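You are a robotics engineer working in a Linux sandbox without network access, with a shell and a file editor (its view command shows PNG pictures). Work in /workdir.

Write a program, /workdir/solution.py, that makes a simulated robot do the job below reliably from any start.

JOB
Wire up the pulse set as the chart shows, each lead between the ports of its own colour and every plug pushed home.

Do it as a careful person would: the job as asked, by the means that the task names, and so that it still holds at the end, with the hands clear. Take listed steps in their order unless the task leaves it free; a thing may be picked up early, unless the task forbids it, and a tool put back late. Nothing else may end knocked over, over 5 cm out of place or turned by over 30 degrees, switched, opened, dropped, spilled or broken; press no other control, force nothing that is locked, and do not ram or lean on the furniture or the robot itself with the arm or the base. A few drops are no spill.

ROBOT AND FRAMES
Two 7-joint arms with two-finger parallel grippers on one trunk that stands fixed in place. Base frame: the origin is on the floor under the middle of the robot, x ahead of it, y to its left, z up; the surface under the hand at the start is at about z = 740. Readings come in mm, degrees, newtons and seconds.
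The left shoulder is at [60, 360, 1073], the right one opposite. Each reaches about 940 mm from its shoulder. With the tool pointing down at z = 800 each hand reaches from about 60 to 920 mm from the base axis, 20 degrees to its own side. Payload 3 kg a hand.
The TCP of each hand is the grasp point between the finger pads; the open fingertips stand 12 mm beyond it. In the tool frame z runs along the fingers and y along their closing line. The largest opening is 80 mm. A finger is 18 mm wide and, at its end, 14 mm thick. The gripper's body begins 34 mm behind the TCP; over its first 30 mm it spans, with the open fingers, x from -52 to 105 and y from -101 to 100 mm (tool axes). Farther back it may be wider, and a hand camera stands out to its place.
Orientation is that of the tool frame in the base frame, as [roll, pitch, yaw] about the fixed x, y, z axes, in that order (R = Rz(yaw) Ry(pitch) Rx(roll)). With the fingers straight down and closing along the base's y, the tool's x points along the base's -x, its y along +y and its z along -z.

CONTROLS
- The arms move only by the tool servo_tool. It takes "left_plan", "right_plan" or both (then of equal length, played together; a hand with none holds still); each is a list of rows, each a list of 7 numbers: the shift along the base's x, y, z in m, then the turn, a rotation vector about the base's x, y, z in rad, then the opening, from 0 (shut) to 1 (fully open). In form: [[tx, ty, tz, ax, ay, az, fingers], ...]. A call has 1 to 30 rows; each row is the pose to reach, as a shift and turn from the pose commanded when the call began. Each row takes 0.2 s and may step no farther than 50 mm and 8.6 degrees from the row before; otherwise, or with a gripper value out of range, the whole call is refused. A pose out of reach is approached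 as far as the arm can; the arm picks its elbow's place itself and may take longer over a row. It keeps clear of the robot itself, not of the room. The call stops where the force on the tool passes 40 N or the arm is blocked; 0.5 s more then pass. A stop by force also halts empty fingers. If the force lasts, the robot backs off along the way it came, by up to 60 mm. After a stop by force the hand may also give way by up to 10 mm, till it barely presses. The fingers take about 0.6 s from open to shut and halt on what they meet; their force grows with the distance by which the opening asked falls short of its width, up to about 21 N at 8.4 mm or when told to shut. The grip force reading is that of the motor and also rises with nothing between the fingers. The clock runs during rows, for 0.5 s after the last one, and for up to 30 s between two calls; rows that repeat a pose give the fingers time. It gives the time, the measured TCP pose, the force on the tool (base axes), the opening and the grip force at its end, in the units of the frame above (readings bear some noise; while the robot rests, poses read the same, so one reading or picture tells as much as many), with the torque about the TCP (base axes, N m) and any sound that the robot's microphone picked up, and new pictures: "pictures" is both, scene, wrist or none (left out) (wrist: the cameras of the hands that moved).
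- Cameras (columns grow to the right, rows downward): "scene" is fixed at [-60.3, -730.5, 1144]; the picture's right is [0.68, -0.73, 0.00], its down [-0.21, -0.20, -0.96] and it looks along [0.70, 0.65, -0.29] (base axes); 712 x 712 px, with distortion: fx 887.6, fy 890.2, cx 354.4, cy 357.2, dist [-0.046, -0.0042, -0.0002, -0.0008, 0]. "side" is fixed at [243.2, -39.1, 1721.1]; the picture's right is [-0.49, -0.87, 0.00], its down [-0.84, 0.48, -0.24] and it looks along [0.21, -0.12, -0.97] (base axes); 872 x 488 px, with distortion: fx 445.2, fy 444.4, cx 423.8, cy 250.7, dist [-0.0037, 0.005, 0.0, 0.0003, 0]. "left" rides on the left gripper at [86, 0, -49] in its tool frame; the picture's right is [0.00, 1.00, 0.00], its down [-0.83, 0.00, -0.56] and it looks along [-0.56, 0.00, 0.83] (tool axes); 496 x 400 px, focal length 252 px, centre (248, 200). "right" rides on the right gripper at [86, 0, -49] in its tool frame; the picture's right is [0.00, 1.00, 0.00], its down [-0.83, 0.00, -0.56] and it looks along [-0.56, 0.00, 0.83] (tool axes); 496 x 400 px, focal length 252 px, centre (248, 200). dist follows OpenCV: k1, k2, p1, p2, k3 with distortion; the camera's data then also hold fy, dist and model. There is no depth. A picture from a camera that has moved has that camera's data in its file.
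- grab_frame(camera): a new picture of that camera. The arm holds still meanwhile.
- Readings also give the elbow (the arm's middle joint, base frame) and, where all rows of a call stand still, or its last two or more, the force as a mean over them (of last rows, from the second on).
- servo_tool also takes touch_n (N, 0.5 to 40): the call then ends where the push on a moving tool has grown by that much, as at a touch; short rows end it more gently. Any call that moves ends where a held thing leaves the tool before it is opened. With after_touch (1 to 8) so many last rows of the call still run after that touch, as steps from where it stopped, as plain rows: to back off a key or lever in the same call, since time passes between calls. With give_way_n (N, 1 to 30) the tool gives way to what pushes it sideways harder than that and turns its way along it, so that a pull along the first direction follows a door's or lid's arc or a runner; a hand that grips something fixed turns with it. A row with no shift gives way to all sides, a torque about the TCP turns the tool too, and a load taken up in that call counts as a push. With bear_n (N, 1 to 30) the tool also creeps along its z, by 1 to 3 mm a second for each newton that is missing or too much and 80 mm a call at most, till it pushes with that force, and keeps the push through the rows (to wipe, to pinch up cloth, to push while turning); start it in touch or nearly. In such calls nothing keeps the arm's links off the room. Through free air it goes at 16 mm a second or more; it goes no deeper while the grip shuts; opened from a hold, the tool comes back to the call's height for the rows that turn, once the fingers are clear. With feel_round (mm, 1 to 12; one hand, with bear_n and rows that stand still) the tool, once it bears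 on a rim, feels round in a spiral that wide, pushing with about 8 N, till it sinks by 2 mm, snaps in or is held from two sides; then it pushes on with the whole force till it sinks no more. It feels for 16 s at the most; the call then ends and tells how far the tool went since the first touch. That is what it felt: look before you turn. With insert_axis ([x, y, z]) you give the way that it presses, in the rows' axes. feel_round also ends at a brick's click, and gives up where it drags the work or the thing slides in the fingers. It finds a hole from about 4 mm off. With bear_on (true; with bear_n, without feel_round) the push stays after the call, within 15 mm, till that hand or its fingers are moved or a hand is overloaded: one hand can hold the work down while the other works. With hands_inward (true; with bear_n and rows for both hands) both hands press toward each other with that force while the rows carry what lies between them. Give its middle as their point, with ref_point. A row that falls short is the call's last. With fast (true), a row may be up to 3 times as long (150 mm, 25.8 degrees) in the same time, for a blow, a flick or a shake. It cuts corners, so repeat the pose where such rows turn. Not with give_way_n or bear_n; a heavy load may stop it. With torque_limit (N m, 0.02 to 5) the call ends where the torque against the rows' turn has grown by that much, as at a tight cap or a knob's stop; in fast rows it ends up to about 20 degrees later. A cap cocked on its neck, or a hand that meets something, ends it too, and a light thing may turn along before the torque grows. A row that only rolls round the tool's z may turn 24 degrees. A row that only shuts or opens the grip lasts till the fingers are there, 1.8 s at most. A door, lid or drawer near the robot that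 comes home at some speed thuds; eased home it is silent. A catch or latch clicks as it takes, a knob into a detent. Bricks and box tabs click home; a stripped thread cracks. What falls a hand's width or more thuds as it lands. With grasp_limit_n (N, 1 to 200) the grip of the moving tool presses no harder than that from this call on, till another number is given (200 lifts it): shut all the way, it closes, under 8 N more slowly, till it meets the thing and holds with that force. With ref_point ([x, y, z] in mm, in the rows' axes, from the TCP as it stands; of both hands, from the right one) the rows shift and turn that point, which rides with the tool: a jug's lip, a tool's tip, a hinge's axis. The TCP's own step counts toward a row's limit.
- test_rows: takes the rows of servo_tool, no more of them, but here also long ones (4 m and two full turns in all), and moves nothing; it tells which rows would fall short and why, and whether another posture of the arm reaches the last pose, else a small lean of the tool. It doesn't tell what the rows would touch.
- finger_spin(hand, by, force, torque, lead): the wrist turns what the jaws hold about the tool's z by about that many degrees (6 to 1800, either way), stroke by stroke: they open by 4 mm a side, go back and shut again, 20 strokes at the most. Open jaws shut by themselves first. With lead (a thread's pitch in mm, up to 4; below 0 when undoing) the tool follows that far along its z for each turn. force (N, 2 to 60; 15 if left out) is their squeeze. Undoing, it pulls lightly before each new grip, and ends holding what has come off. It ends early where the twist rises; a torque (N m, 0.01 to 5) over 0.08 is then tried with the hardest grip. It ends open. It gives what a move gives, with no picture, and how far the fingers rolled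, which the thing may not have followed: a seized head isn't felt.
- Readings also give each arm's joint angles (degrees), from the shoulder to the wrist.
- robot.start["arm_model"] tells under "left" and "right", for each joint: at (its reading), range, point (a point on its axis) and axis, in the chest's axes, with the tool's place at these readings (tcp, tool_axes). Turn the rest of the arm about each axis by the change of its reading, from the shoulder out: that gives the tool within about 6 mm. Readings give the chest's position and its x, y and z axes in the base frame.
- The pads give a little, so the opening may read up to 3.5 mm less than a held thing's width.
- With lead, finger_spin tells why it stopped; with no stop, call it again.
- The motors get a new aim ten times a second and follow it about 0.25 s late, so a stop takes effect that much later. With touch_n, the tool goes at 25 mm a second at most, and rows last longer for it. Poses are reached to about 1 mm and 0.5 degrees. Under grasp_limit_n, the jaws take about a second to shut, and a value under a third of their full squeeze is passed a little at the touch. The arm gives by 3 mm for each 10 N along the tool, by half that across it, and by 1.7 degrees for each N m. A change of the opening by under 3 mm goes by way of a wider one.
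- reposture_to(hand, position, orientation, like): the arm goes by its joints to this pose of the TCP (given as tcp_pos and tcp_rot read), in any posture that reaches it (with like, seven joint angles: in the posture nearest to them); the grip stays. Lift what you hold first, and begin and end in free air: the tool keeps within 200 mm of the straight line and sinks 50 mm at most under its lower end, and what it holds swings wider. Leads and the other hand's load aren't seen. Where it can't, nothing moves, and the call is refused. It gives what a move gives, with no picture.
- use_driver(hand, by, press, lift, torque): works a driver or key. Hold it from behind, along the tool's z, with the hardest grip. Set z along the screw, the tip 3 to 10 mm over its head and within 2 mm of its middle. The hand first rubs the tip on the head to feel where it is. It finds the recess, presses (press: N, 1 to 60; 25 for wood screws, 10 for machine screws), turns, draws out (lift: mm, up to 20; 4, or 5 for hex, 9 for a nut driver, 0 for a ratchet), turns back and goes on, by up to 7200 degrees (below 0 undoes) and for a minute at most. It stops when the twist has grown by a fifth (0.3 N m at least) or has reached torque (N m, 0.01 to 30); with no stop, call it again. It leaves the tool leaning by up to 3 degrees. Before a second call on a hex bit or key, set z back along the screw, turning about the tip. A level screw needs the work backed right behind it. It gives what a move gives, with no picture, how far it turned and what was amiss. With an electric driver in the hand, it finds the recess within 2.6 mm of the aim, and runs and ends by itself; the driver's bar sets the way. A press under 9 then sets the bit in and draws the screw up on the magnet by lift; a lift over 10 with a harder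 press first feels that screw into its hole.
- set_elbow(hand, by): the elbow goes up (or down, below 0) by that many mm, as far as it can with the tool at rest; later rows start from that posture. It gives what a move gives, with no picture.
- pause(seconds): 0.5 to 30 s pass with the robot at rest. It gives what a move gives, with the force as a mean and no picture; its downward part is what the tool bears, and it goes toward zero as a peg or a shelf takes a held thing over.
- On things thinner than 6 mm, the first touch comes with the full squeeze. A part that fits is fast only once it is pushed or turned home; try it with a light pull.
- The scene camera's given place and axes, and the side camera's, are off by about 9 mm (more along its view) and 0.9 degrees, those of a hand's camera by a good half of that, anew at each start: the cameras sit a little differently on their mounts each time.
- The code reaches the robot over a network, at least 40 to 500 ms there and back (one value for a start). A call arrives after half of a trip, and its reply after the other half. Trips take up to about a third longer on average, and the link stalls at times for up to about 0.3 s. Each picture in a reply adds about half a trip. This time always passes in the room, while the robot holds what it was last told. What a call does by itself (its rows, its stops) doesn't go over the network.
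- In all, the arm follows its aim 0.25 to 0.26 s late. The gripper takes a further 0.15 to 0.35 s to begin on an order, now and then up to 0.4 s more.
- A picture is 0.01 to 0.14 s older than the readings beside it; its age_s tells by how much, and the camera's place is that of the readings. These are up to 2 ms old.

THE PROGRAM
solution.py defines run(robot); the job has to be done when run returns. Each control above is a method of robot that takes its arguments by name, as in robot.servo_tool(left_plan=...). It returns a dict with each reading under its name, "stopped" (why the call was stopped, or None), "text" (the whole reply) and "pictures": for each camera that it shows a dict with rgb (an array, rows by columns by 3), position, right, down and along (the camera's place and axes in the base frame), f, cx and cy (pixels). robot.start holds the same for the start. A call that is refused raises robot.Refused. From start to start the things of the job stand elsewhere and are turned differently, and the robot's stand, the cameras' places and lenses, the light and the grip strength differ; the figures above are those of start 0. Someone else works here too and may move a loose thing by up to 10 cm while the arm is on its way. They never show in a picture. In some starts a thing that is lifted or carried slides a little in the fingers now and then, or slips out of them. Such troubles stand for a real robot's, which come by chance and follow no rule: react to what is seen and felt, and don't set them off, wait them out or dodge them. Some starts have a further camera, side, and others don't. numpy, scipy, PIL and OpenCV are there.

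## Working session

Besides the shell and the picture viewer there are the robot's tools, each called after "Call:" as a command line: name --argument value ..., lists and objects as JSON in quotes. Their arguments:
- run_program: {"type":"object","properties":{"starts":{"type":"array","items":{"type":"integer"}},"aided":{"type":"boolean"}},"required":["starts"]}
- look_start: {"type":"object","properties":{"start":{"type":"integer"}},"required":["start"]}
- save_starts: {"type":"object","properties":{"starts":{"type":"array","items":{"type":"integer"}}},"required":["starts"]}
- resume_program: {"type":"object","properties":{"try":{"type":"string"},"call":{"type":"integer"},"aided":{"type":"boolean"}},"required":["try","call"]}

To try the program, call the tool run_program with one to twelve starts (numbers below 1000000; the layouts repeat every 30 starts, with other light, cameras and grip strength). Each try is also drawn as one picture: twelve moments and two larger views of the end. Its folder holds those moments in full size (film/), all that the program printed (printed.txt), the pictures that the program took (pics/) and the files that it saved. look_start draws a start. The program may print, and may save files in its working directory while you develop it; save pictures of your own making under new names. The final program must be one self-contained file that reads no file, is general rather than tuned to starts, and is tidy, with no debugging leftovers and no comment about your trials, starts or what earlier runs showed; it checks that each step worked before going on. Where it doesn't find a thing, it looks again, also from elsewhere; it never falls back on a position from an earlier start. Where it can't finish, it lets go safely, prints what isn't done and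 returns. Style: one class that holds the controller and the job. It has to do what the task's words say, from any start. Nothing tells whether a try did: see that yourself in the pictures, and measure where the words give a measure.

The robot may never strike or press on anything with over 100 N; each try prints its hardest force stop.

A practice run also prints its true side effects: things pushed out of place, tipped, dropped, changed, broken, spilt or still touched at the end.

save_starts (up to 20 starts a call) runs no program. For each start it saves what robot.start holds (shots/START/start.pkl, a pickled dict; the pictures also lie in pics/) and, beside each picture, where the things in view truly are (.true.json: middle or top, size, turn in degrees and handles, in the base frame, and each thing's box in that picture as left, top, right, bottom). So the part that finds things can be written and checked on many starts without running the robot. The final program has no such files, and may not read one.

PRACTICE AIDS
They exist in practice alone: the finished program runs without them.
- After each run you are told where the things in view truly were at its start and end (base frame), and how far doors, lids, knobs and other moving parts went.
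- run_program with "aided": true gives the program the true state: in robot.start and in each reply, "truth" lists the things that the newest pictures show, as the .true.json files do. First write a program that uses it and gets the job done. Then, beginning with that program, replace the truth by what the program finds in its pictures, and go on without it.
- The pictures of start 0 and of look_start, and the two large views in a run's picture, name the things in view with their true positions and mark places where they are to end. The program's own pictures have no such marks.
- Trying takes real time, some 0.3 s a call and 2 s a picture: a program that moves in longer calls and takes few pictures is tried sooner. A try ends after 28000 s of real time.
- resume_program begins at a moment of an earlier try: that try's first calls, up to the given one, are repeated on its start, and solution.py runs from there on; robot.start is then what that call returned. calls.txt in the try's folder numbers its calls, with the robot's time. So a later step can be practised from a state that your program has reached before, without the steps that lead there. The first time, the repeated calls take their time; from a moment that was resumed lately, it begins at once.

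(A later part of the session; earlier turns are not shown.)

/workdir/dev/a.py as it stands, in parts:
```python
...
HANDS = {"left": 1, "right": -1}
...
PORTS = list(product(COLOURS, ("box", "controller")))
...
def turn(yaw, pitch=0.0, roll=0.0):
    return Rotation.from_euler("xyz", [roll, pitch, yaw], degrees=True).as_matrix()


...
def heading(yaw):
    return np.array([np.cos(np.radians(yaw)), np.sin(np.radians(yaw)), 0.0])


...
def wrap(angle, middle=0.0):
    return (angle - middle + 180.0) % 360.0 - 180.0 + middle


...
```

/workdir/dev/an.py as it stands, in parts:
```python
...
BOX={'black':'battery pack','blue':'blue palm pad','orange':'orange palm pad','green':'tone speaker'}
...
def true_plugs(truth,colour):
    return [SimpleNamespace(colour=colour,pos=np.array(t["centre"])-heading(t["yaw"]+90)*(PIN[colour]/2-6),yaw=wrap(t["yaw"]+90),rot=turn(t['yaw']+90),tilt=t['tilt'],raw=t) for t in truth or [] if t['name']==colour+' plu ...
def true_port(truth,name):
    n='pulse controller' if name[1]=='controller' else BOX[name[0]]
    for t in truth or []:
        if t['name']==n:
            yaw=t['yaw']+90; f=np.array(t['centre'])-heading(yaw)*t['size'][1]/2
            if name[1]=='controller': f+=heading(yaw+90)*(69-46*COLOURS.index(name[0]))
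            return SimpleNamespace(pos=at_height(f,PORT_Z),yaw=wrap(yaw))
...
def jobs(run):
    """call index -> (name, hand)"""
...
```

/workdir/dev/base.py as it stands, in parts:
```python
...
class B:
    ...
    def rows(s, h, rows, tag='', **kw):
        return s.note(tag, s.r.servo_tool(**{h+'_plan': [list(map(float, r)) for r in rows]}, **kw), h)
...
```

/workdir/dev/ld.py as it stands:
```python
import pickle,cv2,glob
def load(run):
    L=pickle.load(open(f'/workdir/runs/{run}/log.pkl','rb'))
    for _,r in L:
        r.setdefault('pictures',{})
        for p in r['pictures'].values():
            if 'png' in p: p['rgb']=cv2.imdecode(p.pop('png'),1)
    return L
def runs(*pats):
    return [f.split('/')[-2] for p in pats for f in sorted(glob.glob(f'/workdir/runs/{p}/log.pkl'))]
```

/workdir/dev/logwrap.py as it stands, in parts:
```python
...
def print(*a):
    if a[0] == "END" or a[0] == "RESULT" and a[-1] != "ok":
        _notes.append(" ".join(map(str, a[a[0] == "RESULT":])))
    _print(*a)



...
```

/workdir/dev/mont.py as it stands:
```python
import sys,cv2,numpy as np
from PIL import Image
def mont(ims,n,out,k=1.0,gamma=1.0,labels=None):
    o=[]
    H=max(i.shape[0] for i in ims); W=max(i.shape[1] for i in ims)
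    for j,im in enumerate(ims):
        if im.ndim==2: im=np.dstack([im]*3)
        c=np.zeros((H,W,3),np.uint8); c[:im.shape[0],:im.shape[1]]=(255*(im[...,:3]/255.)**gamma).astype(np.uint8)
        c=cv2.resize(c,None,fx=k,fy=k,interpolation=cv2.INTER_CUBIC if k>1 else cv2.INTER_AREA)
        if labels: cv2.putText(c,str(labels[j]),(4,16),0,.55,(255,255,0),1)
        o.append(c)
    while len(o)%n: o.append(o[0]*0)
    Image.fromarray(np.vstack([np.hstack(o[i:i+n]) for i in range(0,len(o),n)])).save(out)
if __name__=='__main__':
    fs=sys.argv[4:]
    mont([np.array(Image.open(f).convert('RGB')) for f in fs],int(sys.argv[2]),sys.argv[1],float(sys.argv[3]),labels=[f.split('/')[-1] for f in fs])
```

```bash
cd /workdir/dev; cat > summ.py <<'E'
from an import *
import pickle,collections
for run in runs(*sys.argv[1:]):
    L=pickle.load(open(f'/workdir/runs/{run}/log.pkl','rb')); first={};last={}; seat={}
    for tag,r in L:
        for t in r.get('truth') or []:
            first.setdefault(t['name'],t); last[t['name']]=t
        for name in PORTS:
            P=true_port(last.values(),name)
            for p in true_plugs(r.get('truth'),name[0]):
                if P and np.linalg.norm(p.pos+15*heading(p.yaw)-P.pos)<8: seat[name]=(-((p.pos-P.pos)@heading(P.yaw))-15,p.tilt-90,wrap(p.yaw-P.yaw))
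    S=np.array(list(seat.values())).reshape(-1,3)
    txt=open(f'/workdir/runs/{run}/printed.txt').read()
    mv=[(n.split()[0][:4],int(np.linalg.norm(np.array(last[n]['centre'])-first[n]['centre'])),int(last[n]['yaw']-first[n]['yaw'])) for n in [*BOX.values(),'pulse controller'] if n in first]
    grip=max(r.get(h+'_gripper_force',0) for _,r in L for h in HANDS)
    print(run,len(S),'short<=%.1f tilt %d..%d yaw<=%d'%(S[:,0].max(),S[:,1].min(),S[:,1].max(),abs(S[:,2]).max()) if len(S) else '','moved',[m for m in mv if m[1]>5 or abs(m[2])>3],'grip %d'%grip,'loads',' '.join(re.findall(r'PUSH (\S+) .*SNAP',txt)))
E
python3 summ.py '022*' '024*'; grep -E '^(CONNECT|TOW|RESULT)|tow>|pinch>move.*o (1[5-9]|[0-9])\.' ../runs/024_start4/printed.txt | cut -c1-150 | tail -32
```

```text
022_start1 8 short<=0.4 tilt -2..1 yaw<=0 moved [] grip 28 loads 6.0 8.5 8.5 7.5 7.5 7.5 7.5 6.0
022_start2 8 short<=2.1 tilt -2..0 yaw<=1 moved [] grip 21 loads 6.0 7.5 8.5 6.0 8.5 7.5 7.5 7.5
022_start3 8 short<=0.5 tilt -1..0 yaw<=1 moved [] grip 44 loads 8.5 8.5 7.5 6.0 6.0 7.5 7.5 7.5
022_start4 7 short<=1.5 tilt -2..0 yaw<=0 moved [] grip 33 loads 6.0 7.5 8.5 7.5 8.5 8.5 7.5
022_start5 8 short<=1.9 tilt -1..0 yaw<=1 moved [] grip 29 loads 6.0 6.0 8.5 7.5 8.5 7.5 7.5 7.5
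022_start6 8 short<=2.0 tilt -1..0 yaw<=1 moved [] grip 37 loads 6.0 7.5 6.0 7.5 7.5 7.5 7.5 7.5
024_start13 8 short<=1.2 tilt 0..1 yaw<=1 moved [] grip 23 loads 7.5 8.5 8.5 6.0 9.5 8.5 7.5 8.5
024_start4 8 short<=2.4 tilt 0..0 yaw<=2 moved [('puls', 6, 2)] grip 33 loads 6.0 8.5 8.5 9.5 7.5 10.5 11.5 7.5
TOW [517.  59. 746.] 36 8.0 True 12.1
   #179 pick>tow>move 513.4 r [465.2, 61.1, 759.1] [-179.7, 3.4, -143.8] F [0.6, 0.4, 0.1] o 12.1 {'touch_n': 3}
   #180 tow>let_go>move 514.9 r [465.3, 61.1, 759.0] [-179.7, 3.4, -143.8] F [0.08, -0.06, -0.08] o 24.1 
RESULT ('blue', 'controller') the plug was hemmed in
CONNECT ('black', 'controller') right [455.  99. 746.] -3 [551.  94. 766.] -3
   #186 tow>look>move 540.3 r [474.9, 183.9, 842.4] [179.9, 3.1, 172.9] F [-0.02, 0.12, 0.4] o 23.7 {'pictures': 'wrist'}
   #187 pick>tow>move 542.3 r [451.2, 182.9, 820.1] [179.8, 3.0, 177.9] F [0.6, -0.1, 0.2] o 19.8 
   #188 tow>pinch>move 547.5 r [454.1, 181.6, 759.8] [-179.7, 3.1, 178.3] F [0.8, -0.5, -0.7] o 19.8 {'touch_n': 4}
   #189 tow>pinch>move 549.7 r [452.4, 182.6, 754.0] [-179.7, 3.1, 178.3] F [-0.2, -0.4, 0.3] o 19.8 {'touch_n': 4}
   #190 tow>pinch>move 551.3 r [452.2, 182.7, 754.1] [179.9, 3.0, 177.9] F [-0.1, -0.27, 0.1] o 2.6 
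   #191 pick>tow>move 553.0 r [452.2, 182.7, 754.1] [179.9, 3.0, 177.9] F [0.42, -0.09, 0.22] o 2.6 
TOW [452. 182. 746.] -2 11.9 True 2.6
   #192 pick>tow>move 554.6 r [450.6, 182.5, 755.6] [179.9, 3.0, 177.9] F [-1.3, 0.0, 0.4] o 2.7 {'touch_n': 3}
   #193 tow>let_go>move 556.4 r [450.4, 182.4, 755.4] [179.9, 3.0, 177.9] F [-0.33, -0.23, 0.3] o 23.5 
RESULT ('black', 'controller') the plug was hemmed in
CONNECT ('blue', 'controller') right [477.  67. 746.] 41 [549.  48. 766.] -1
   #203 tow>look>move 583.7 r [454.8, 47.1, 839.5] [-179.9, 3.0, -137.0] F [-0.1, -0.38, 0.16] o 23.6 {'pictures': 'wrist'}
   #204 pick>tow>move 585.9 r [467.4, 59.1, 820.3] [-179.9, 2.9, -137.6] F [-0.2, -0.2, -0.4] o 19.9 
   #205 tow>pinch>move 591.2 r [467.8, 61.0, 759.4] [-179.9, 2.9, -137.1] F [-0.9, 0.8, 0.2] o 19.9 {'touch_n': 4}
   #206 tow>pinch>move 593.2 r [468.7, 60.5, 754.3] [179.6, 3.2, -137.1] F [-1.0, -0.1, -0.7] o 19.9 {'touch_n': 4}
   #207 tow>pinch>move 594.9 r [468.7, 60.6, 754.3] [179.6, 3.2, -137.1] F [0.08, 0.22, -0.1] o 12.2 
   #208 pick>tow>move 596.8 r [468.7, 60.6, 754.4] [179.6, 3.2, -137.1] F [-0.19, 0.11, 0.11] o 12.2 
TOW [468.  60. 746.] 43 21.2 True 12.2
   #209 pick>tow>move 600.5 r [418.0, 61.4, 756.7] [179.7, 3.2, -137.1] F [0.3, 0.5, 0.7] o 12.2 {'touch_n': 3}
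   #210 tow>let_go>move 602.2 r [418.0, 61.4, 756.6] [179.6, 3.2, -137.1] F [0.08, 0.43, 0.08] o 24.3 
RESULT ('blue', 'controller') something lay on the plug or beside it
CONNECT ('black', 'controller') right [456. 100. 746.] -2 [550.  93. 766.] -3
RESULT ('black', 'controller') the plug is not where it was seen
CONNECT ('blue', 'controller') right [429.  68. 746.] 53 [549.  48. 766.] -2
RESULT ('blue', 'controller') ok
CONNECT ('black', 'controller') right [541.  -3. 746.] 8 [554.  90. 766.] -2
RESULT ('black', 'controller') ok
```

Call:
run_program --starts '[8,9,10,11,12,14,15,16]' --aided true

```text
start 8: the program ran to its end; ended at 541 s after 229 calls; force stops 0; side effects: none; picture: runs/025_start8/film.png
truly, at the start (base frame, mm): black lead middle [434.0, 152.0, 743.0]; black plug middle [520.0, 95.0, 746.0], turned -97.0 degrees; black plug middle [531.0, 188.0, 746.0], turned -97.0 degrees; blue lead middle [324.0, 130.0, 743.0]; blue plug middle [464.0, -4.0, 746.0], turned -92.0 degrees; blue plug middle [480.0, 244.0, 746.0], turned -94.0 degrees; orange lead middle [371.0, -76.0, 742.0]; orange plug middle [560.0, -34.0, 746.0], turned -118.0 degrees; orange plug middle [444.0, -254.0, 746.0], turned -118.0 degrees; green lead middle [440.0, -162.0, 743.0]; green plug middle [520.0, -93.0, 746.0], turned -76.0 degrees; green plug middle [543.0, -183.0, 746.0], turned -76.0 degrees; orange palm pad middle [660.0, -289.0, 770.0], turned -96.0 degrees; tone speaker middle [659.0, -179.0, 765.0], turned -98.0 degrees; blue palm pad middle [667.0, 266.0, 770.0], turned -85.0 degrees; battery pack middle [675.0, 144.0, 763.0], turned -87.0 degrees
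truly, at the end (base frame, mm): black lead middle [509.0, 71.0, 752.0]; black plug middle [594.0, 20.0, 765.0], turned -75.0 degrees; black plug middle [599.0, 140.0, 766.0], turned -87.0 degrees; blue lead middle [457.0, 108.0, 748.0]; blue plug middle [608.0, -24.0, 766.0], turned -75.0 degrees; blue plug middle [589.0, 260.0, 766.0], turned -85.0 degrees; orange lead middle [509.0, -126.0, 763.0]; orange plug middle [620.0, -69.0, 766.0], turned -74.0 degrees; orange plug middle [581.0, -281.0, 766.0], turned -96.0 degrees; green lead middle [524.0, -135.0, 753.0]; green plug middle [633.0, -113.0, 766.0], turned -75.0 degrees; green plug middle [600.0, -172.0, 766.0], turned -97.0 degrees; red peg middle [370.0, 463.0, 761.0], turned 90.0 degrees; purple peg middle [370.0, 499.0, 761.0], turned 90.0 degrees; white peg middle [370.0, 427.0, 761.0], turned 90.0 degrees; bear arm middle [443.0, 450.0, 748.0], turned -86.0 degrees
                                                                                                                                                                                                                                                                                                                                                                                                                                                                                                                                                                                                                                                                                                                                                                                                                                                                                                                                                                                                                                                                                                                                                                                                                                                                                                                                                                                                                                                                                                           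                                                                                                                                                                                                                                                                                                                                                                                                                                                                                                                                                                                                                                                                                                                                                                                                                                                                                                                                                                                                                                                                                
END 8 0

start 9: the program ran to its end; ended at 575 s after 239 calls; force stops 0; side effects: none; picture: runs/025_start9/film.png
truly, at the start (base frame, mm): black lead middle [391.0, -38.0, 744.0]; black plug middle [492.0, -59.0, 746.0], turned -75.0 degrees; black plug middle [467.0, 31.0, 746.0], turned -75.0 degrees; blue lead middle [414.0, 76.0, 742.0]; blue plug middle [576.0, -28.0, 746.0], turned -83.0 degrees; blue plug middle [545.0, 219.0, 746.0], turned -83.0 degrees; orange lead middle [368.0, -291.0, 742.0]; orange plug middle [509.0, -159.0, 746.0], turned -87.0 degrees; orange plug middle [522.0, -408.0, 746.0], turned -87.0 degrees; green lead middle [443.0, -280.0, 743.0]; green plug middle [517.0, -205.0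, 746.0], turned -70.0 degrees; green plug middle [548.0, -292.0, 746.0], turned -70.0 degrees; battery pack middle [686.0, 40.0, 763.0], turned -90.0 degrees; blue palm pad middle [664.0, 162.0, 770.0], turned -79.0 degrees; pulse controller middle [687.0, -121.0, 765.0], turned -87.0 degrees; wiring chart middle [906.0, -91.0, 873.0], turned -98.0 degrees
truly, at the end (base frame, mm): black lead middle [522.0, -22.0, 756.0]; black plug middle [612.0, -56.0, 766.0], turned -87.0 degrees; black plug middle [609.0, 39.0, 766.0], turned -90.0 degrees; blue lead middle [456.0, 42.0, 748.0]; blue plug middle [617.0, -102.0, 766.0], turned -88.0 degrees; blue plug middle [586.0, 148.0, 766.0], turned -80.0 degrees; orange lead middle [473.0, -289.0, 748.0]; orange plug middle [619.0, -148.0, 766.0], turned -87.0 degrees; orange plug middle [620.0, -402.0, 766.0], turned -89.0 degrees; green lead middle [517.0, -242.0, 753.0]; green plug middle [621.0, -194.0, 766.0], turned -87.0 degrees; green plug middle [599.0, -293.0, 766.0], turned -86.0 degrees; purple peg middle [370.0, 399.0, 761.0], turned 90.0 degrees; green peg middle [330.0, 399.0, 761.0], turned 90.0 degrees; red peg middle [370.0, 363.0, 761.0], turned 90.0 degrees; bear board middle [470.0, 590.0, 754.0], turned -90.0 degrees
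                                                                                                                                                                                                                                                                                                                                                                                                                                                                                                                                                                                                                                                                                                                                                                                                                                                                                                                                                                                                                                                                                                                                                                                                                                                                                                                                                                                                                                                                                                                                                                                                                                                                                                                                                                                                                                                                                                                                                                                                                                                                                                                                                                                                                                                                                                                                                                                                                                                                                                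                                            
('blue', 'controller') the plug was hemmed in; END 8 1

start 10: the program ran to its end; ended at 548 s after 226 calls; force stops 0; side effects: none; picture: runs/025_start10/film.png
truly, at the start (base frame, mm): black lead middle [379.0, 47.0, 743.0]; black plug middle [482.0, 41.0, 746.0], turned -67.0 degrees; black plug middle [446.0, 126.0, 746.0], turned -67.0 degrees; blue lead middle [316.0, 45.0, 743.0]; blue plug middle [495.0, -29.0, 747.0], turned -74.0 degrees; blue plug middle [421.0, 208.0, 746.0], turned -73.0 degrees; orange lead middle [301.0, -125.0, 744.0]; orange plug middle [492.0, -81.0, 746.0], turned -112.0 degrees; orange plug middle [378.0, -302.0, 747.0], turned -120.0 degrees; green lead middle [349.0, -237.0, 743.0]; green plug middle [429.0, -168.0, 746.0], turned -75.0 degrees; green plug middle [453.0, -258.0, 746.0], turned -75.0 degrees; orange palm pad middle [625.0, -348.0, 770.0], turned -106.0 degrees; tone speaker middle [626.0, -229.0, 765.0], turned -92.0 degrees; blue palm pad middle [618.0, 202.0, 770.0], turned -92.0 degrees; battery pack middle [624.0, 96.0, 763.0], turned -83.0 degrees
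truly, at the end (base frame, mm): black lead middle [448.0, 43.0, 753.0]; black plug middle [531.0, 1.0, 766.0], turned -90.0 degrees; black plug middle [547.0, 86.0, 766.0], turned -83.0 degrees; blue lead middle [390.0, 76.0, 749.0]; blue plug middle [533.0, -44.0, 766.0], turned -91.0 degrees; blue plug middle [538.0, 205.0, 766.0], turned -92.0 degrees; orange lead middle [399.0, -170.0, 749.0]; orange plug middle [532.0, -90.0, 766.0], turned -91.0 degrees; orange plug middle [550.0, -327.0, 766.0], turned -106.0 degrees; green lead middle [456.0, -190.0, 753.0]; green plug middle [530.0, -136.0, 766.0], turned -91.0 degrees; green plug middle [567.0, -227.0, 766.0], turned -92.0 degrees; purple peg middle [320.0, 449.0, 761.0], turned 90.0 degrees; bear arm middle [393.0, 400.0, 748.0], turned -86.0 degrees; red peg middle [320.0, 413.0, 761.0], turned 90.0 degrees; green peg middle [280.0, 449.0, 761.0], turned 90.0 degrees
                                                                                                                                                                                                                                                                                                                                                                                                                                                                                                                                                                                                                                                                                                                                                                                                                                                                                                                                                                                                                                                                                                                                                                                                                                                                                                                                                                                                                                                                                                             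                                                                                                                                                                                                                                                                                                                                                                                                                                                                                                                                                                                                                                                                                                                                                                                                                                                                                                                                                                                                                                                                              
END 8 0

start 11: the program ran to its end; ended at 601 s after 230 calls; force stops 0; side effects: none; picture: runs/025_start11/film.png
truly, at the start (base frame, mm): black lead middle [493.0, 51.0, 743.0]; black plug middle [595.0, 36.0, 746.0], turned -71.0 degrees; black plug middle [565.0, 124.0, 746.0], turned -71.0 degrees; blue lead middle [382.0, 54.0, 742.0]; blue plug middle [555.0, -33.0, 746.0], turned -77.0 degrees; blue plug middle [498.0, 209.0, 746.0], turned -77.0 degrees; orange lead middle [373.0, -264.0, 742.0]; orange plug middle [455.0, -89.0, 746.0], turned -65.0 degrees; orange plug middle [559.0, -315.0, 746.0], turned -65.0 degrees; green lead middle [470.0, -160.0, 743.0]; green plug middle [573.0, -136.0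, 746.0], turned -103.0 degrees; green plug middle [552.0, -227.0, 746.0], turned -103.0 degrees; battery pack middle [724.0, 102.0, 763.0], turned -87.0 degrees; blue palm pad middle [764.0, 226.0, 770.0], turned -76.0 degrees; tone speaker middle [714.0, -216.0, 765.0], turned -93.0 degrees; orange palm pad middle [725.0, -350.0, 770.0], turned -97.0 degrees
truly, at the end (base frame, mm): black lead middle [557.0, 45.0, 753.0]; black plug middle [647.0, 2.0, 766.0], turned -84.0 degrees; black plug middle [648.0, 98.0, 766.0], turned -88.0 degrees; blue lead middle [524.0, 77.0, 749.0]; blue plug middle [654.0, -43.0, 766.0], turned -84.0 degrees; blue plug middle [688.0, 207.0, 766.0], turned -76.0 degrees; orange lead middle [504.0, -215.0, 749.0]; orange plug middle [659.0, -89.0, 766.0], turned -84.0 degrees; orange plug middle [647.0, -341.0, 766.0], turned -97.0 degrees; green lead middle [565.0, -174.0, 753.0]; green plug middle [663.0, -135.0, 766.0], turned -84.0 degrees; green plug middle [656.0, -214.0, 766.0], turned -92.0 degrees; purple peg middle [420.0, 449.0, 761.0], turned 90.0 degrees; green peg middle [380.0, 449.0, 761.0], turned 90.0 degrees; red peg middle [420.0, 413.0, 761.0], turned 90.0 degrees; pink peg middle [380.0, 413.0, 761.0], turned 90.0 degrees
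                                                                                                                                                                                                                                                                                                                                                                                                                                                                                                                                                                                                                                                                                                                                                                                                                                                                                                                                                                                                                                                                                                                                                                                                                                                                                                                                                                                                                                                                                                                                                                                                                                                                                                                                                                                                                                                                                                                                                                                                                                                                                                                                                                                                                                                                                                                                                                                                                                                                                                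                                                                                           
END 8 0

start 12: the program ran to its end; ended at 676 s after 241 calls; force stops 0; side effects: none; picture: runs/025_start12/film.png
truly, at the start (base frame, mm): black lead middle [526.0, 155.0, 743.0]; black plug middle [610.0, 95.0, 746.0], turned -99.0 degrees; black plug middle [624.0, 187.0, 746.0], turned -99.0 degrees; blue lead middle [457.0, 119.0, 742.0]; blue plug middle [602.0, -8.0, 746.0], turned -91.0 degrees; blue plug middle [608.0, 241.0, 746.0], turned -91.0 degrees; orange lead middle [464.0, -165.0, 742.0]; orange plug middle [611.0, -40.0, 746.0], turned -90.0 degrees; orange plug middle [612.0, -289.0, 746.0], turned -90.0 degrees; green lead middle [525.0, -155.0, 743.0]; green plug middle [629.0, -141.0, 746.0], turned -108.0 degrees; green plug middle [600.0, -229.0, 746.0], turned -108.0 degrees; yellow peg middle [470.0, 391.0, 761.0], turned 90.0 degrees; blue palm pad middle [763.0, 278.0, 770.0], turned -52.0 degrees; white peg middle [470.0, 427.0, 761.0], turned 90.0 degrees; blue peg middle [430.0, 391.0, 761.0], turned 90.0 degrees
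truly, at the end (base frame, mm): black lead middle [580.0, 89.0, 753.0]; black plug middle [670.0, 48.0, 766.0], turned -91.0 degrees; black plug middle [673.0, 131.0, 766.0], turned -87.0 degrees; blue lead middle [539.0, 98.0, 749.0]; blue plug middle [671.0, 2.0, 766.0], turned -91.0 degrees; blue plug middle [701.0, 229.0, 766.0], turned -52.0 degrees; orange lead middle [527.0, -161.0, 749.0]; orange plug middle [670.0, -44.0, 766.0], turned -91.0 degrees; orange plug middle [681.0, -295.0, 766.0], turned -100.0 degrees; green lead middle [603.0, -143.0, 753.0]; green plug middle [668.0, -90.0, 766.0], turned -91.0 degrees; green plug middle [721.0, -175.0, 766.0], turned -97.0 degrees; pink peg middle [430.0, 463.0, 761.0], turned 90.0 degrees; green peg middle [430.0, 499.0, 761.0], turned 90.0 degrees; red peg middle [470.0, 463.0, 761.0], turned 90.0 degrees; purple peg middle [470.0, 499.0, 761.0], turned 90.0 degrees
                                                                                                                                                                                                                                                                                                                                                                                                                                                                                                                                                                                                                                                                                                                                                                                                                                                                                                                                                                                                                                                                                                                                                                                                                                                                                                                                                                                                                                                                                                               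                                                                                                                                                                                                                                                                                                                                                                                                                                                                                                                                                                                                                                                                                                                                                                                                                                                                                                                                                                                                           
('orange', 'controller') something lay on the plug or beside it; END 8 1

start 14: the program ran to its end; ended at 611 s after 229 calls; force stops 0; side effects: none; picture: runs/025_start14/film.png
truly, at the start (base frame, mm): black lead middle [486.0, 131.0, 743.0]; black plug middle [586.0, 103.0, 746.0], turned -79.0 degrees; black plug middle [568.0, 194.0, 746.0], turned -79.0 degrees; blue lead middle [412.0, 163.0, 742.0]; blue plug middle [570.0, 51.0, 746.0], turned -85.0 degrees; blue plug middle [550.0, 299.0, 746.0], turned -85.0 degrees; orange lead middle [440.0, -141.0, 742.0]; orange plug middle [578.0, -6.0, 746.0], turned -86.0 degrees; orange plug middle [596.0, -254.0, 746.0], turned -86.0 degrees; green lead middle [442.0, -67.0, 743.0]; green plug middle [545.0, -47.0, 746.0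], turned -105.0 degrees; green plug middle [521.0, -137.0, 746.0], turned -105.0 degrees; blue palm pad middle [695.0, 295.0, 770.0], turned -95.0 degrees; battery pack middle [695.0, 179.0, 763.0], turned -80.0 degrees; tone speaker middle [695.0, -132.0, 765.0], turned -90.0 degrees; orange palm pad middle [716.0, -237.0, 770.0], turned -80.0 degrees
truly, at the end (base frame, mm): black lead middle [537.0, 118.0, 753.0]; black plug middle [636.0, 89.0, 766.0], turned -92.0 degrees; black plug middle [620.0, 165.0, 766.0], turned -80.0 degrees; blue lead middle [480.0, 177.0, 748.0]; blue plug middle [636.0, 43.0, 766.0], turned -92.0 degrees; blue plug middle [617.0, 301.0, 766.0], turned -95.0 degrees; orange lead middle [490.0, -140.0, 749.0]; orange plug middle [633.0, -2.0, 766.0], turned -92.0 degrees; orange plug middle [637.0, -251.0, 766.0], turned -80.0 degrees; green lead middle [540.0, -90.0, 753.0]; green plug middle [632.0, -48.0, 766.0], turned -92.0 degrees; green plug middle [635.0, -133.0, 766.0], turned -90.0 degrees; white peg middle [420.0, 477.0, 761.0], turned 90.0 degrees; red peg middle [420.0, 513.0, 761.0], turned 90.0 degrees; yellow peg middle [420.0, 441.0, 761.0], turned 90.0 degrees; orange peg middle [380.0, 477.0, 761.0], turned 90.0 degrees
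                                                                                                                                                                                                                                                                                                                                                                                                                                                                                                                                                                                                                                                                                                                                                                                                                                                                                                                                                                                                                                                                                                                                                                                                                                                                                                                                                                                                                                                                                                                                                                                                                                                                                                                                                                                                                                                                                                                                                                                                                                                                                                                                                                                                                                                                                                                                                                                                                                                                                                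                                 
('blue', 'controller') the plug is not where it was seen; END 8 1

start 15: the program ran to its end; ended at 555 s after 228 calls; force stops 0; side effects: none; picture: runs/025_start15/film.png
truly, at the start (base frame, mm): black lead middle [563.0, 88.0, 743.0]; black plug middle [620.0, 2.0, 746.0], turned -120.0 degrees; black plug middle [666.0, 83.0, 746.0], turned -120.0 degrees; blue lead middle [534.0, 81.0, 742.0]; blue plug middle [666.0, -61.0, 746.0], turned -97.0 degrees; blue plug middle [696.0, 186.0, 746.0], turned -97.0 degrees; orange lead middle [497.0, -244.0, 742.0]; orange plug middle [654.0, -131.0, 746.0], turned -94.0 degrees; orange plug middle [635.0, -379.0, 746.0], turned -94.0 degrees; green lead middle [524.0, -283.0, 743.0]; green plug middle [598.0, -207.0, 746.0], turned -71.0 degrees; green plug middle [629.0, -295.0, 746.0], turned -71.0 degrees; tone speaker middle [743.0, -268.0, 765.0], turned -84.0 degrees; orange palm pad middle [778.0, -376.0, 770.0], turned -91.0 degrees; pulse controller middle [768.0, -115.0, 765.0], turned -92.0 degrees; blue peg middle [430.0, 291.0, 761.0], turned 90.0 degrees
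truly, at the end (base frame, mm): black lead middle [609.0, -10.0, 753.0]; black plug middle [699.0, -43.0, 766.0], turned -92.0 degrees; black plug middle [701.0, 33.0, 766.0], turned -79.0 degrees; blue lead middle [570.0, 44.0, 749.0]; blue plug middle [700.0, -89.0, 766.0], turned -92.0 degrees; blue plug middle [736.0, 152.0, 766.0], turned -78.0 degrees; orange lead middle [550.0, -251.0, 749.0]; orange plug middle [698.0, -135.0, 766.0], turned -92.0 degrees; orange plug middle [698.0, -375.0, 766.0], turned -91.0 degrees; green lead middle [597.0, -227.0, 753.0]; green plug middle [697.0, -181.0, 766.0], turned -92.0 degrees; green plug middle [684.0, -275.0, 766.0], turned -84.0 degrees; purple peg middle [470.0, 399.0, 761.0], turned 90.0 degrees; pink peg middle [430.0, 363.0, 761.0], turned 90.0 degrees; red peg middle [470.0, 363.0, 761.0], turned 90.0 degrees; orange peg middle [430.0, 327.0, 761.0], turned 90.0 degrees
                                                                                                                                                                                                                                                                                                                                                                                                                                                                                                                                                                                                                                                                                                                                                                                                                                                                                                                                                                                                                                                                                                                                                                                                                                                                                                                                                                                                                                                                                                          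                                                                                                                                                                                                                                                                                                                                                                                                                                                                                                                                                                                                                                                                                                                                                                                                                                                                                                                                                                                                                                                                                 
END 8 0

start 16: the program ran to its end; ended at 569 s after 229 calls; force stops 0; side effects: none; picture: runs/025_start16/film.png
truly, at the start (base frame, mm): black lead middle [471.0, 117.0, 743.0]; black plug middle [572.0, 135.0, 746.0], turned -53.0 degrees; black plug middle [516.0, 210.0, 746.0], turned -53.0 degrees; blue lead middle [391.0, 162.0, 742.0]; blue plug middle [566.0, 79.0, 746.0], turned -76.0 degrees; blue plug middle [504.0, 320.0, 746.0], turned -76.0 degrees; orange lead middle [403.0, -140.0, 742.0]; orange plug middle [505.0, 24.0, 746.0], turned -72.0 degrees; orange plug middle [582.0, -213.0, 746.0], turned -72.0 degrees; green lead middle [499.0, -82.0, 743.0]; green plug middle [596.0, -41.0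, 746.0], turned -93.0 degrees; green plug middle [591.0, -134.0, 746.0], turned -93.0 degrees; orange palm pad middle [733.0, -229.0, 770.0], turned -89.0 degrees; tone speaker middle [695.0, -132.0, 765.0], turned -90.0 degrees; yellow peg middle [420.0, 441.0, 761.0], turned 90.0 degrees; blue peg middle [380.0, 441.0, 761.0], turned 90.0 degrees
truly, at the end (base frame, mm): black lead middle [551.0, 129.0, 753.0]; black plug middle [670.0, 107.0, 766.0], turned -97.0 degrees; black plug middle [607.0, 182.0, 766.0], turned -87.0 degrees; blue lead middle [544.0, 194.0, 748.0]; blue plug middle [666.0, 61.0, 766.0], turned -97.0 degrees; blue plug middle [719.0, 297.0, 766.0], turned -85.0 degrees; orange lead middle [510.0, -101.0, 749.0]; orange plug middle [660.0, 16.0, 766.0], turned -98.0 degrees; orange plug middle [654.0, -230.0, 766.0], turned -88.0 degrees; green lead middle [553.0, -73.0, 753.0]; green plug middle [655.0, -30.0, 766.0], turned -97.0 degrees; green plug middle [636.0, -132.0, 766.0], turned -90.0 degrees; white peg middle [420.0, 477.0, 761.0], turned 90.0 degrees; red peg middle [420.0, 513.0, 761.0], turned 90.0 degrees; yellow peg middle [420.0, 441.0, 761.0], turned 90.0 degrees; orange peg middle [380.0, 477.0, 761.0], turned 90.0 degrees
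                                                                                                                                                                                                                                                                                                                                                                                                                                                                                                                                                                                                                                                                                                                                                                                                                                                                                                                                                                                                                                                                                                                                                                                                                                                                                                                                                                                                                                                                                                                                                                                                                                                                                                                                                                                                                                                                                                                                                                                                                                                                                                                                                                                                                                                                                                                                                                                                                                                                                                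                                                                                           
END 8 0
```

```bash
cd /workdir/dev; python3 summ.py '025*'; cat > an4.py <<'E'
from an import *
import pickle
for run in runs(*sys.argv[2:]):
    L=pickle.load(open(f'/workdir/runs/{run}/log.pkl','rb')); J=jobs(run); rows=[]
    for k,(tag,r) in enumerate(L):
        if 'push_home' in tag or tag.endswith('plug_in>move'):
            name,h=J[k]; yaw=r[h+'_tcp_rot'][2]+180
            if 'push_home' in tag and 'bear_n' not in r['_kw']: p0=np.array(r[h+'_tcp_pos']); y0=yaw; rows=[]
            F=np.array(r.get(h+'_mean force',r[h+'_wrist_force']))@turn(yaw)
            rows.append('  %d %s d %s F %s M %s rot %s'%(k,r['_kw'].get('bear_n'),((r[h+'_tcp_pos']-p0)@turn(y0)).round(1),F.round(1),(np.array(r[h+'_moment'])@turn(yaw)).round(2),r[h+'_tcp_rot'][1:]))
            if tag.endswith('plug_in>move') and len(rows)>=int(sys.argv[1]): print(run,name,h); print('\n'.join(rows))
E
python3 an4.py 8 '024*' '025*'
```

```text
025_start10 8 short<=1.8 tilt 0..1 yaw<=1 moved [] grip 28 loads 8.5 6.0 7.5 8.5 7.5 11.5 8.5 8.5
025_start11 8 short<=0.6 tilt 0..1 yaw<=1 moved [] grip 44 loads 6.0 8.5 8.5 7.5 8.5 7.5 6.0 7.5
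025_start12 8 short<=1.8 tilt 0..1 yaw<=1 moved [] grip 44 loads 6.0 10.5 9.5 7.5 7.5 6.0 7.5 7.5
025_start14 8 short<=2.2 tilt 0..1 yaw<=1 moved [] grip 23 loads 6.0 8.5 8.5 7.5 6.0 8.5 7.5 7.5
025_start15 8 short<=0.8 tilt 0..0 yaw<=0 moved [] grip 42 loads 6.0 7.5 8.5 8.5 8.5 8.5 8.5 6.0
025_start16 8 short<=1.0 tilt 0..1 yaw<=1 moved [] grip 43 loads 6.0 8.5 8.5 7.5 6.0 7.5 7.5 8.5
025_start8 8 short<=1.4 tilt 0..2 yaw<=1 moved [('puls', 17, 13)] grip 22 loads 6.0 6.0 8.5 8.5 8.5 7.5 7.5 8.5
025_start9 8 short<=1.7 tilt 0..1 yaw<=1 moved [] grip 27 loads 6.0 8.5 7.5 8.5 8.5 7.5 6.0 8.5
024_start4 ('green', 'controller') right
  161 None d [0. 0. 0.] F [-2.3 -1.6  3.5] M [-0.05 -0.1  -0.03] rot [3.0, 177.9]
  162 4.0 d [2.9 0.  0.4] F [-3.1  1.   3.8] M [ 0.   -0.09  0.03] rot [2.1, 177.6]
  163 6.0 d [ 5.3 -0.   0.2] F [-7.5 -0.8  5.9] M [-0.04 -0.06  0.02] rot [2.1, 177.5]
  164 7.5 d [ 7.2 -0.1  0.8] F [-10.9  -2.    7.4] M [-0.04 -0.07 -0.03] rot [1.0, 177.6]
  165 8.5 d [11.5 -0.4  0.4] F [-10.3  -2.1   7.5] M [-0.05 -0.16 -0.03] rot [1.1, 177.6]
  166 9.5 d [14.2 -0.7  0.5] F [-12.6  -3.1   8.9] M [-0.03 -0.09 -0.03] rot [1.0, 177.7]
  167 10.5 d [18.  -1.2  0.2] F [-13.7  -2.1   9.1] M [ 0.01 -0.18  0.02] rot [1.1, 177.8]
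  168 None d [12.2 -1.3 -0.5] F [ 3.7  2.1 -1. ] M [ 0.04 -0.07  0.01] rot [2.8, 177.7]
024_start4 ('blue', 'controller') right
  237 None d [0. 0. 0.] F [-1.2  1.2 -0.6] M [0.06 0.01 0.01] rot [3.2, 178.4]
  238 4.0 d [4.2 0.3 0.9] F [-2.1 -0.   3.6] M [ 0.   -0.05  0.02] rot [1.0, 178.0]
  239 6.0 d [5.7 0.3 1. ] F [-6.9 -1.1  5.9] M [-0.02 -0.04  0.02] rot [0.3, 177.9]
  240 7.5 d [8.6 0.6 1.1] F [-9.  -1.1  7.4] M [-0.02 -0.08 -0.06] rot [-0.2, 178.3]
  241 8.5 d [11.2  0.8  1. ] F [-10.4   0.    8. ] M [-0.02 -0.1  -0.01] rot [-0.2, 178.5]
  242 9.5 d [15.1  1.3  1.1] F [-10.8  -0.6   8.9] M [-0.02 -0.11 -0.06] rot [-0.9, 178.1]
  243 10.5 d [17.4  1.2  1.2] F [-11.9   0.4  10.4] M [-0.04 -0.15 -0.04] rot [-0.8, 178.1]
  244 11.5 d [22.3  0.9  1. ] F [-12.   -2.4  11.7] M [-0.03 -0.31 -0.24] rot [-0.6, 177.7]
  245 None d [13.  -2.  -0.1] F [5.5 0.2 0.7] M [ 0.01 -0.07  0.01] rot [2.8, 178.5]
025_start10 ('green', 'controller') right
  162 None d [0. 0. 0.] F [-2.1 -1.1  0. ] M [-0.    0.01 -0.03] rot [3.0, 179.6]
  163 4.0 d [4. 0. 1.] F [-2.5 -1.4  4.3] M [-0.02 -0.04 -0.04] rot [0.6, 179.5]
  164 6.0 d [ 5.5 -0.2  1.5] F [-8.2 -1.9  6.6] M [-0.03 -0.08  0.  ] rot [-0.7, 179.8]
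  165 7.5 d [ 9.7 -0.4  1.6] F [-8.7 -1.7  7.4] M [ 0.02 -0.09 -0.03] rot [-1.0, 179.8]
  166 8.5 d [12.4 -0.8  1.2] F [-9.9 -1.4  8.3] M [-0.02 -0.14  0.  ] rot [-1.0, 179.8]
  167 9.5 d [16.2 -1.   1.3] F [-9.8 -2.1  9.9] M [-0.04 -0.2   0.02] rot [-1.6, 179.5]
  168 10.5 d [18.9 -1.2  0.9] F [-11.4  -3.   11. ] M [-0.02 -0.16  0.02] rot [-2.0, 179.6]
  169 11.5 d [21.7 -1.4  0.9] F [-13.7  -2.9  12.1] M [ 0.04 -0.45  0.34] rot [-2.7, -179.6]
  170 None d [ 9.5 -0.3 -0.8] F [ 1.4  1.3 -4.2] M [0.02 0.07 0.03] rot [2.2, 178.8]
025_start12 ('green', 'controller') right
  61 None d [0. 0. 0.] F [-0.2  0.4 -2.2] M [-0.01  0.08 -0.02] rot [2.8, 177.7]
  62 4.0 d [5.  0.  0.8] F [-1.6 -1.2  3.4] M [-0.02 -0.04 -0.03] rot [0.1, 177.6]
  63 6.0 d [6.4 0.1 1.4] F [-8.1 -0.9  6. ] M [-0.04 -0.07 -0.03] rot [-1.4, 177.8]
  64 7.5 d [ 8.7 -0.2  1.5] F [-12.3  -3.6   8.1] M [-0.04 -0.08 -0.04] rot [-2.2, 177.8]
  65 8.5 d [11.7 -0.4  1.4] F [-12.4  -1.9   8.6] M [-0.03 -0.16 -0.03] rot [-2.0, 178.0]
  66 9.5 d [15.3 -0.3  1.6] F [-15.2  -2.8  10.4] M [-0.03 -0.12 -0.01] rot [-2.8, 177.7]
  67 10.5 d [21.  -1.1  1. ] F [-8.4 -2.  10.3] M [ 0.04 -0.24  0.12] rot [-2.6, 177.9]
  68 None d [11.9 -0.9 -0.6] F [3.  2.2 0.6] M [-0.02 -0.03  0.06] rot [2.5, 177.8]
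```

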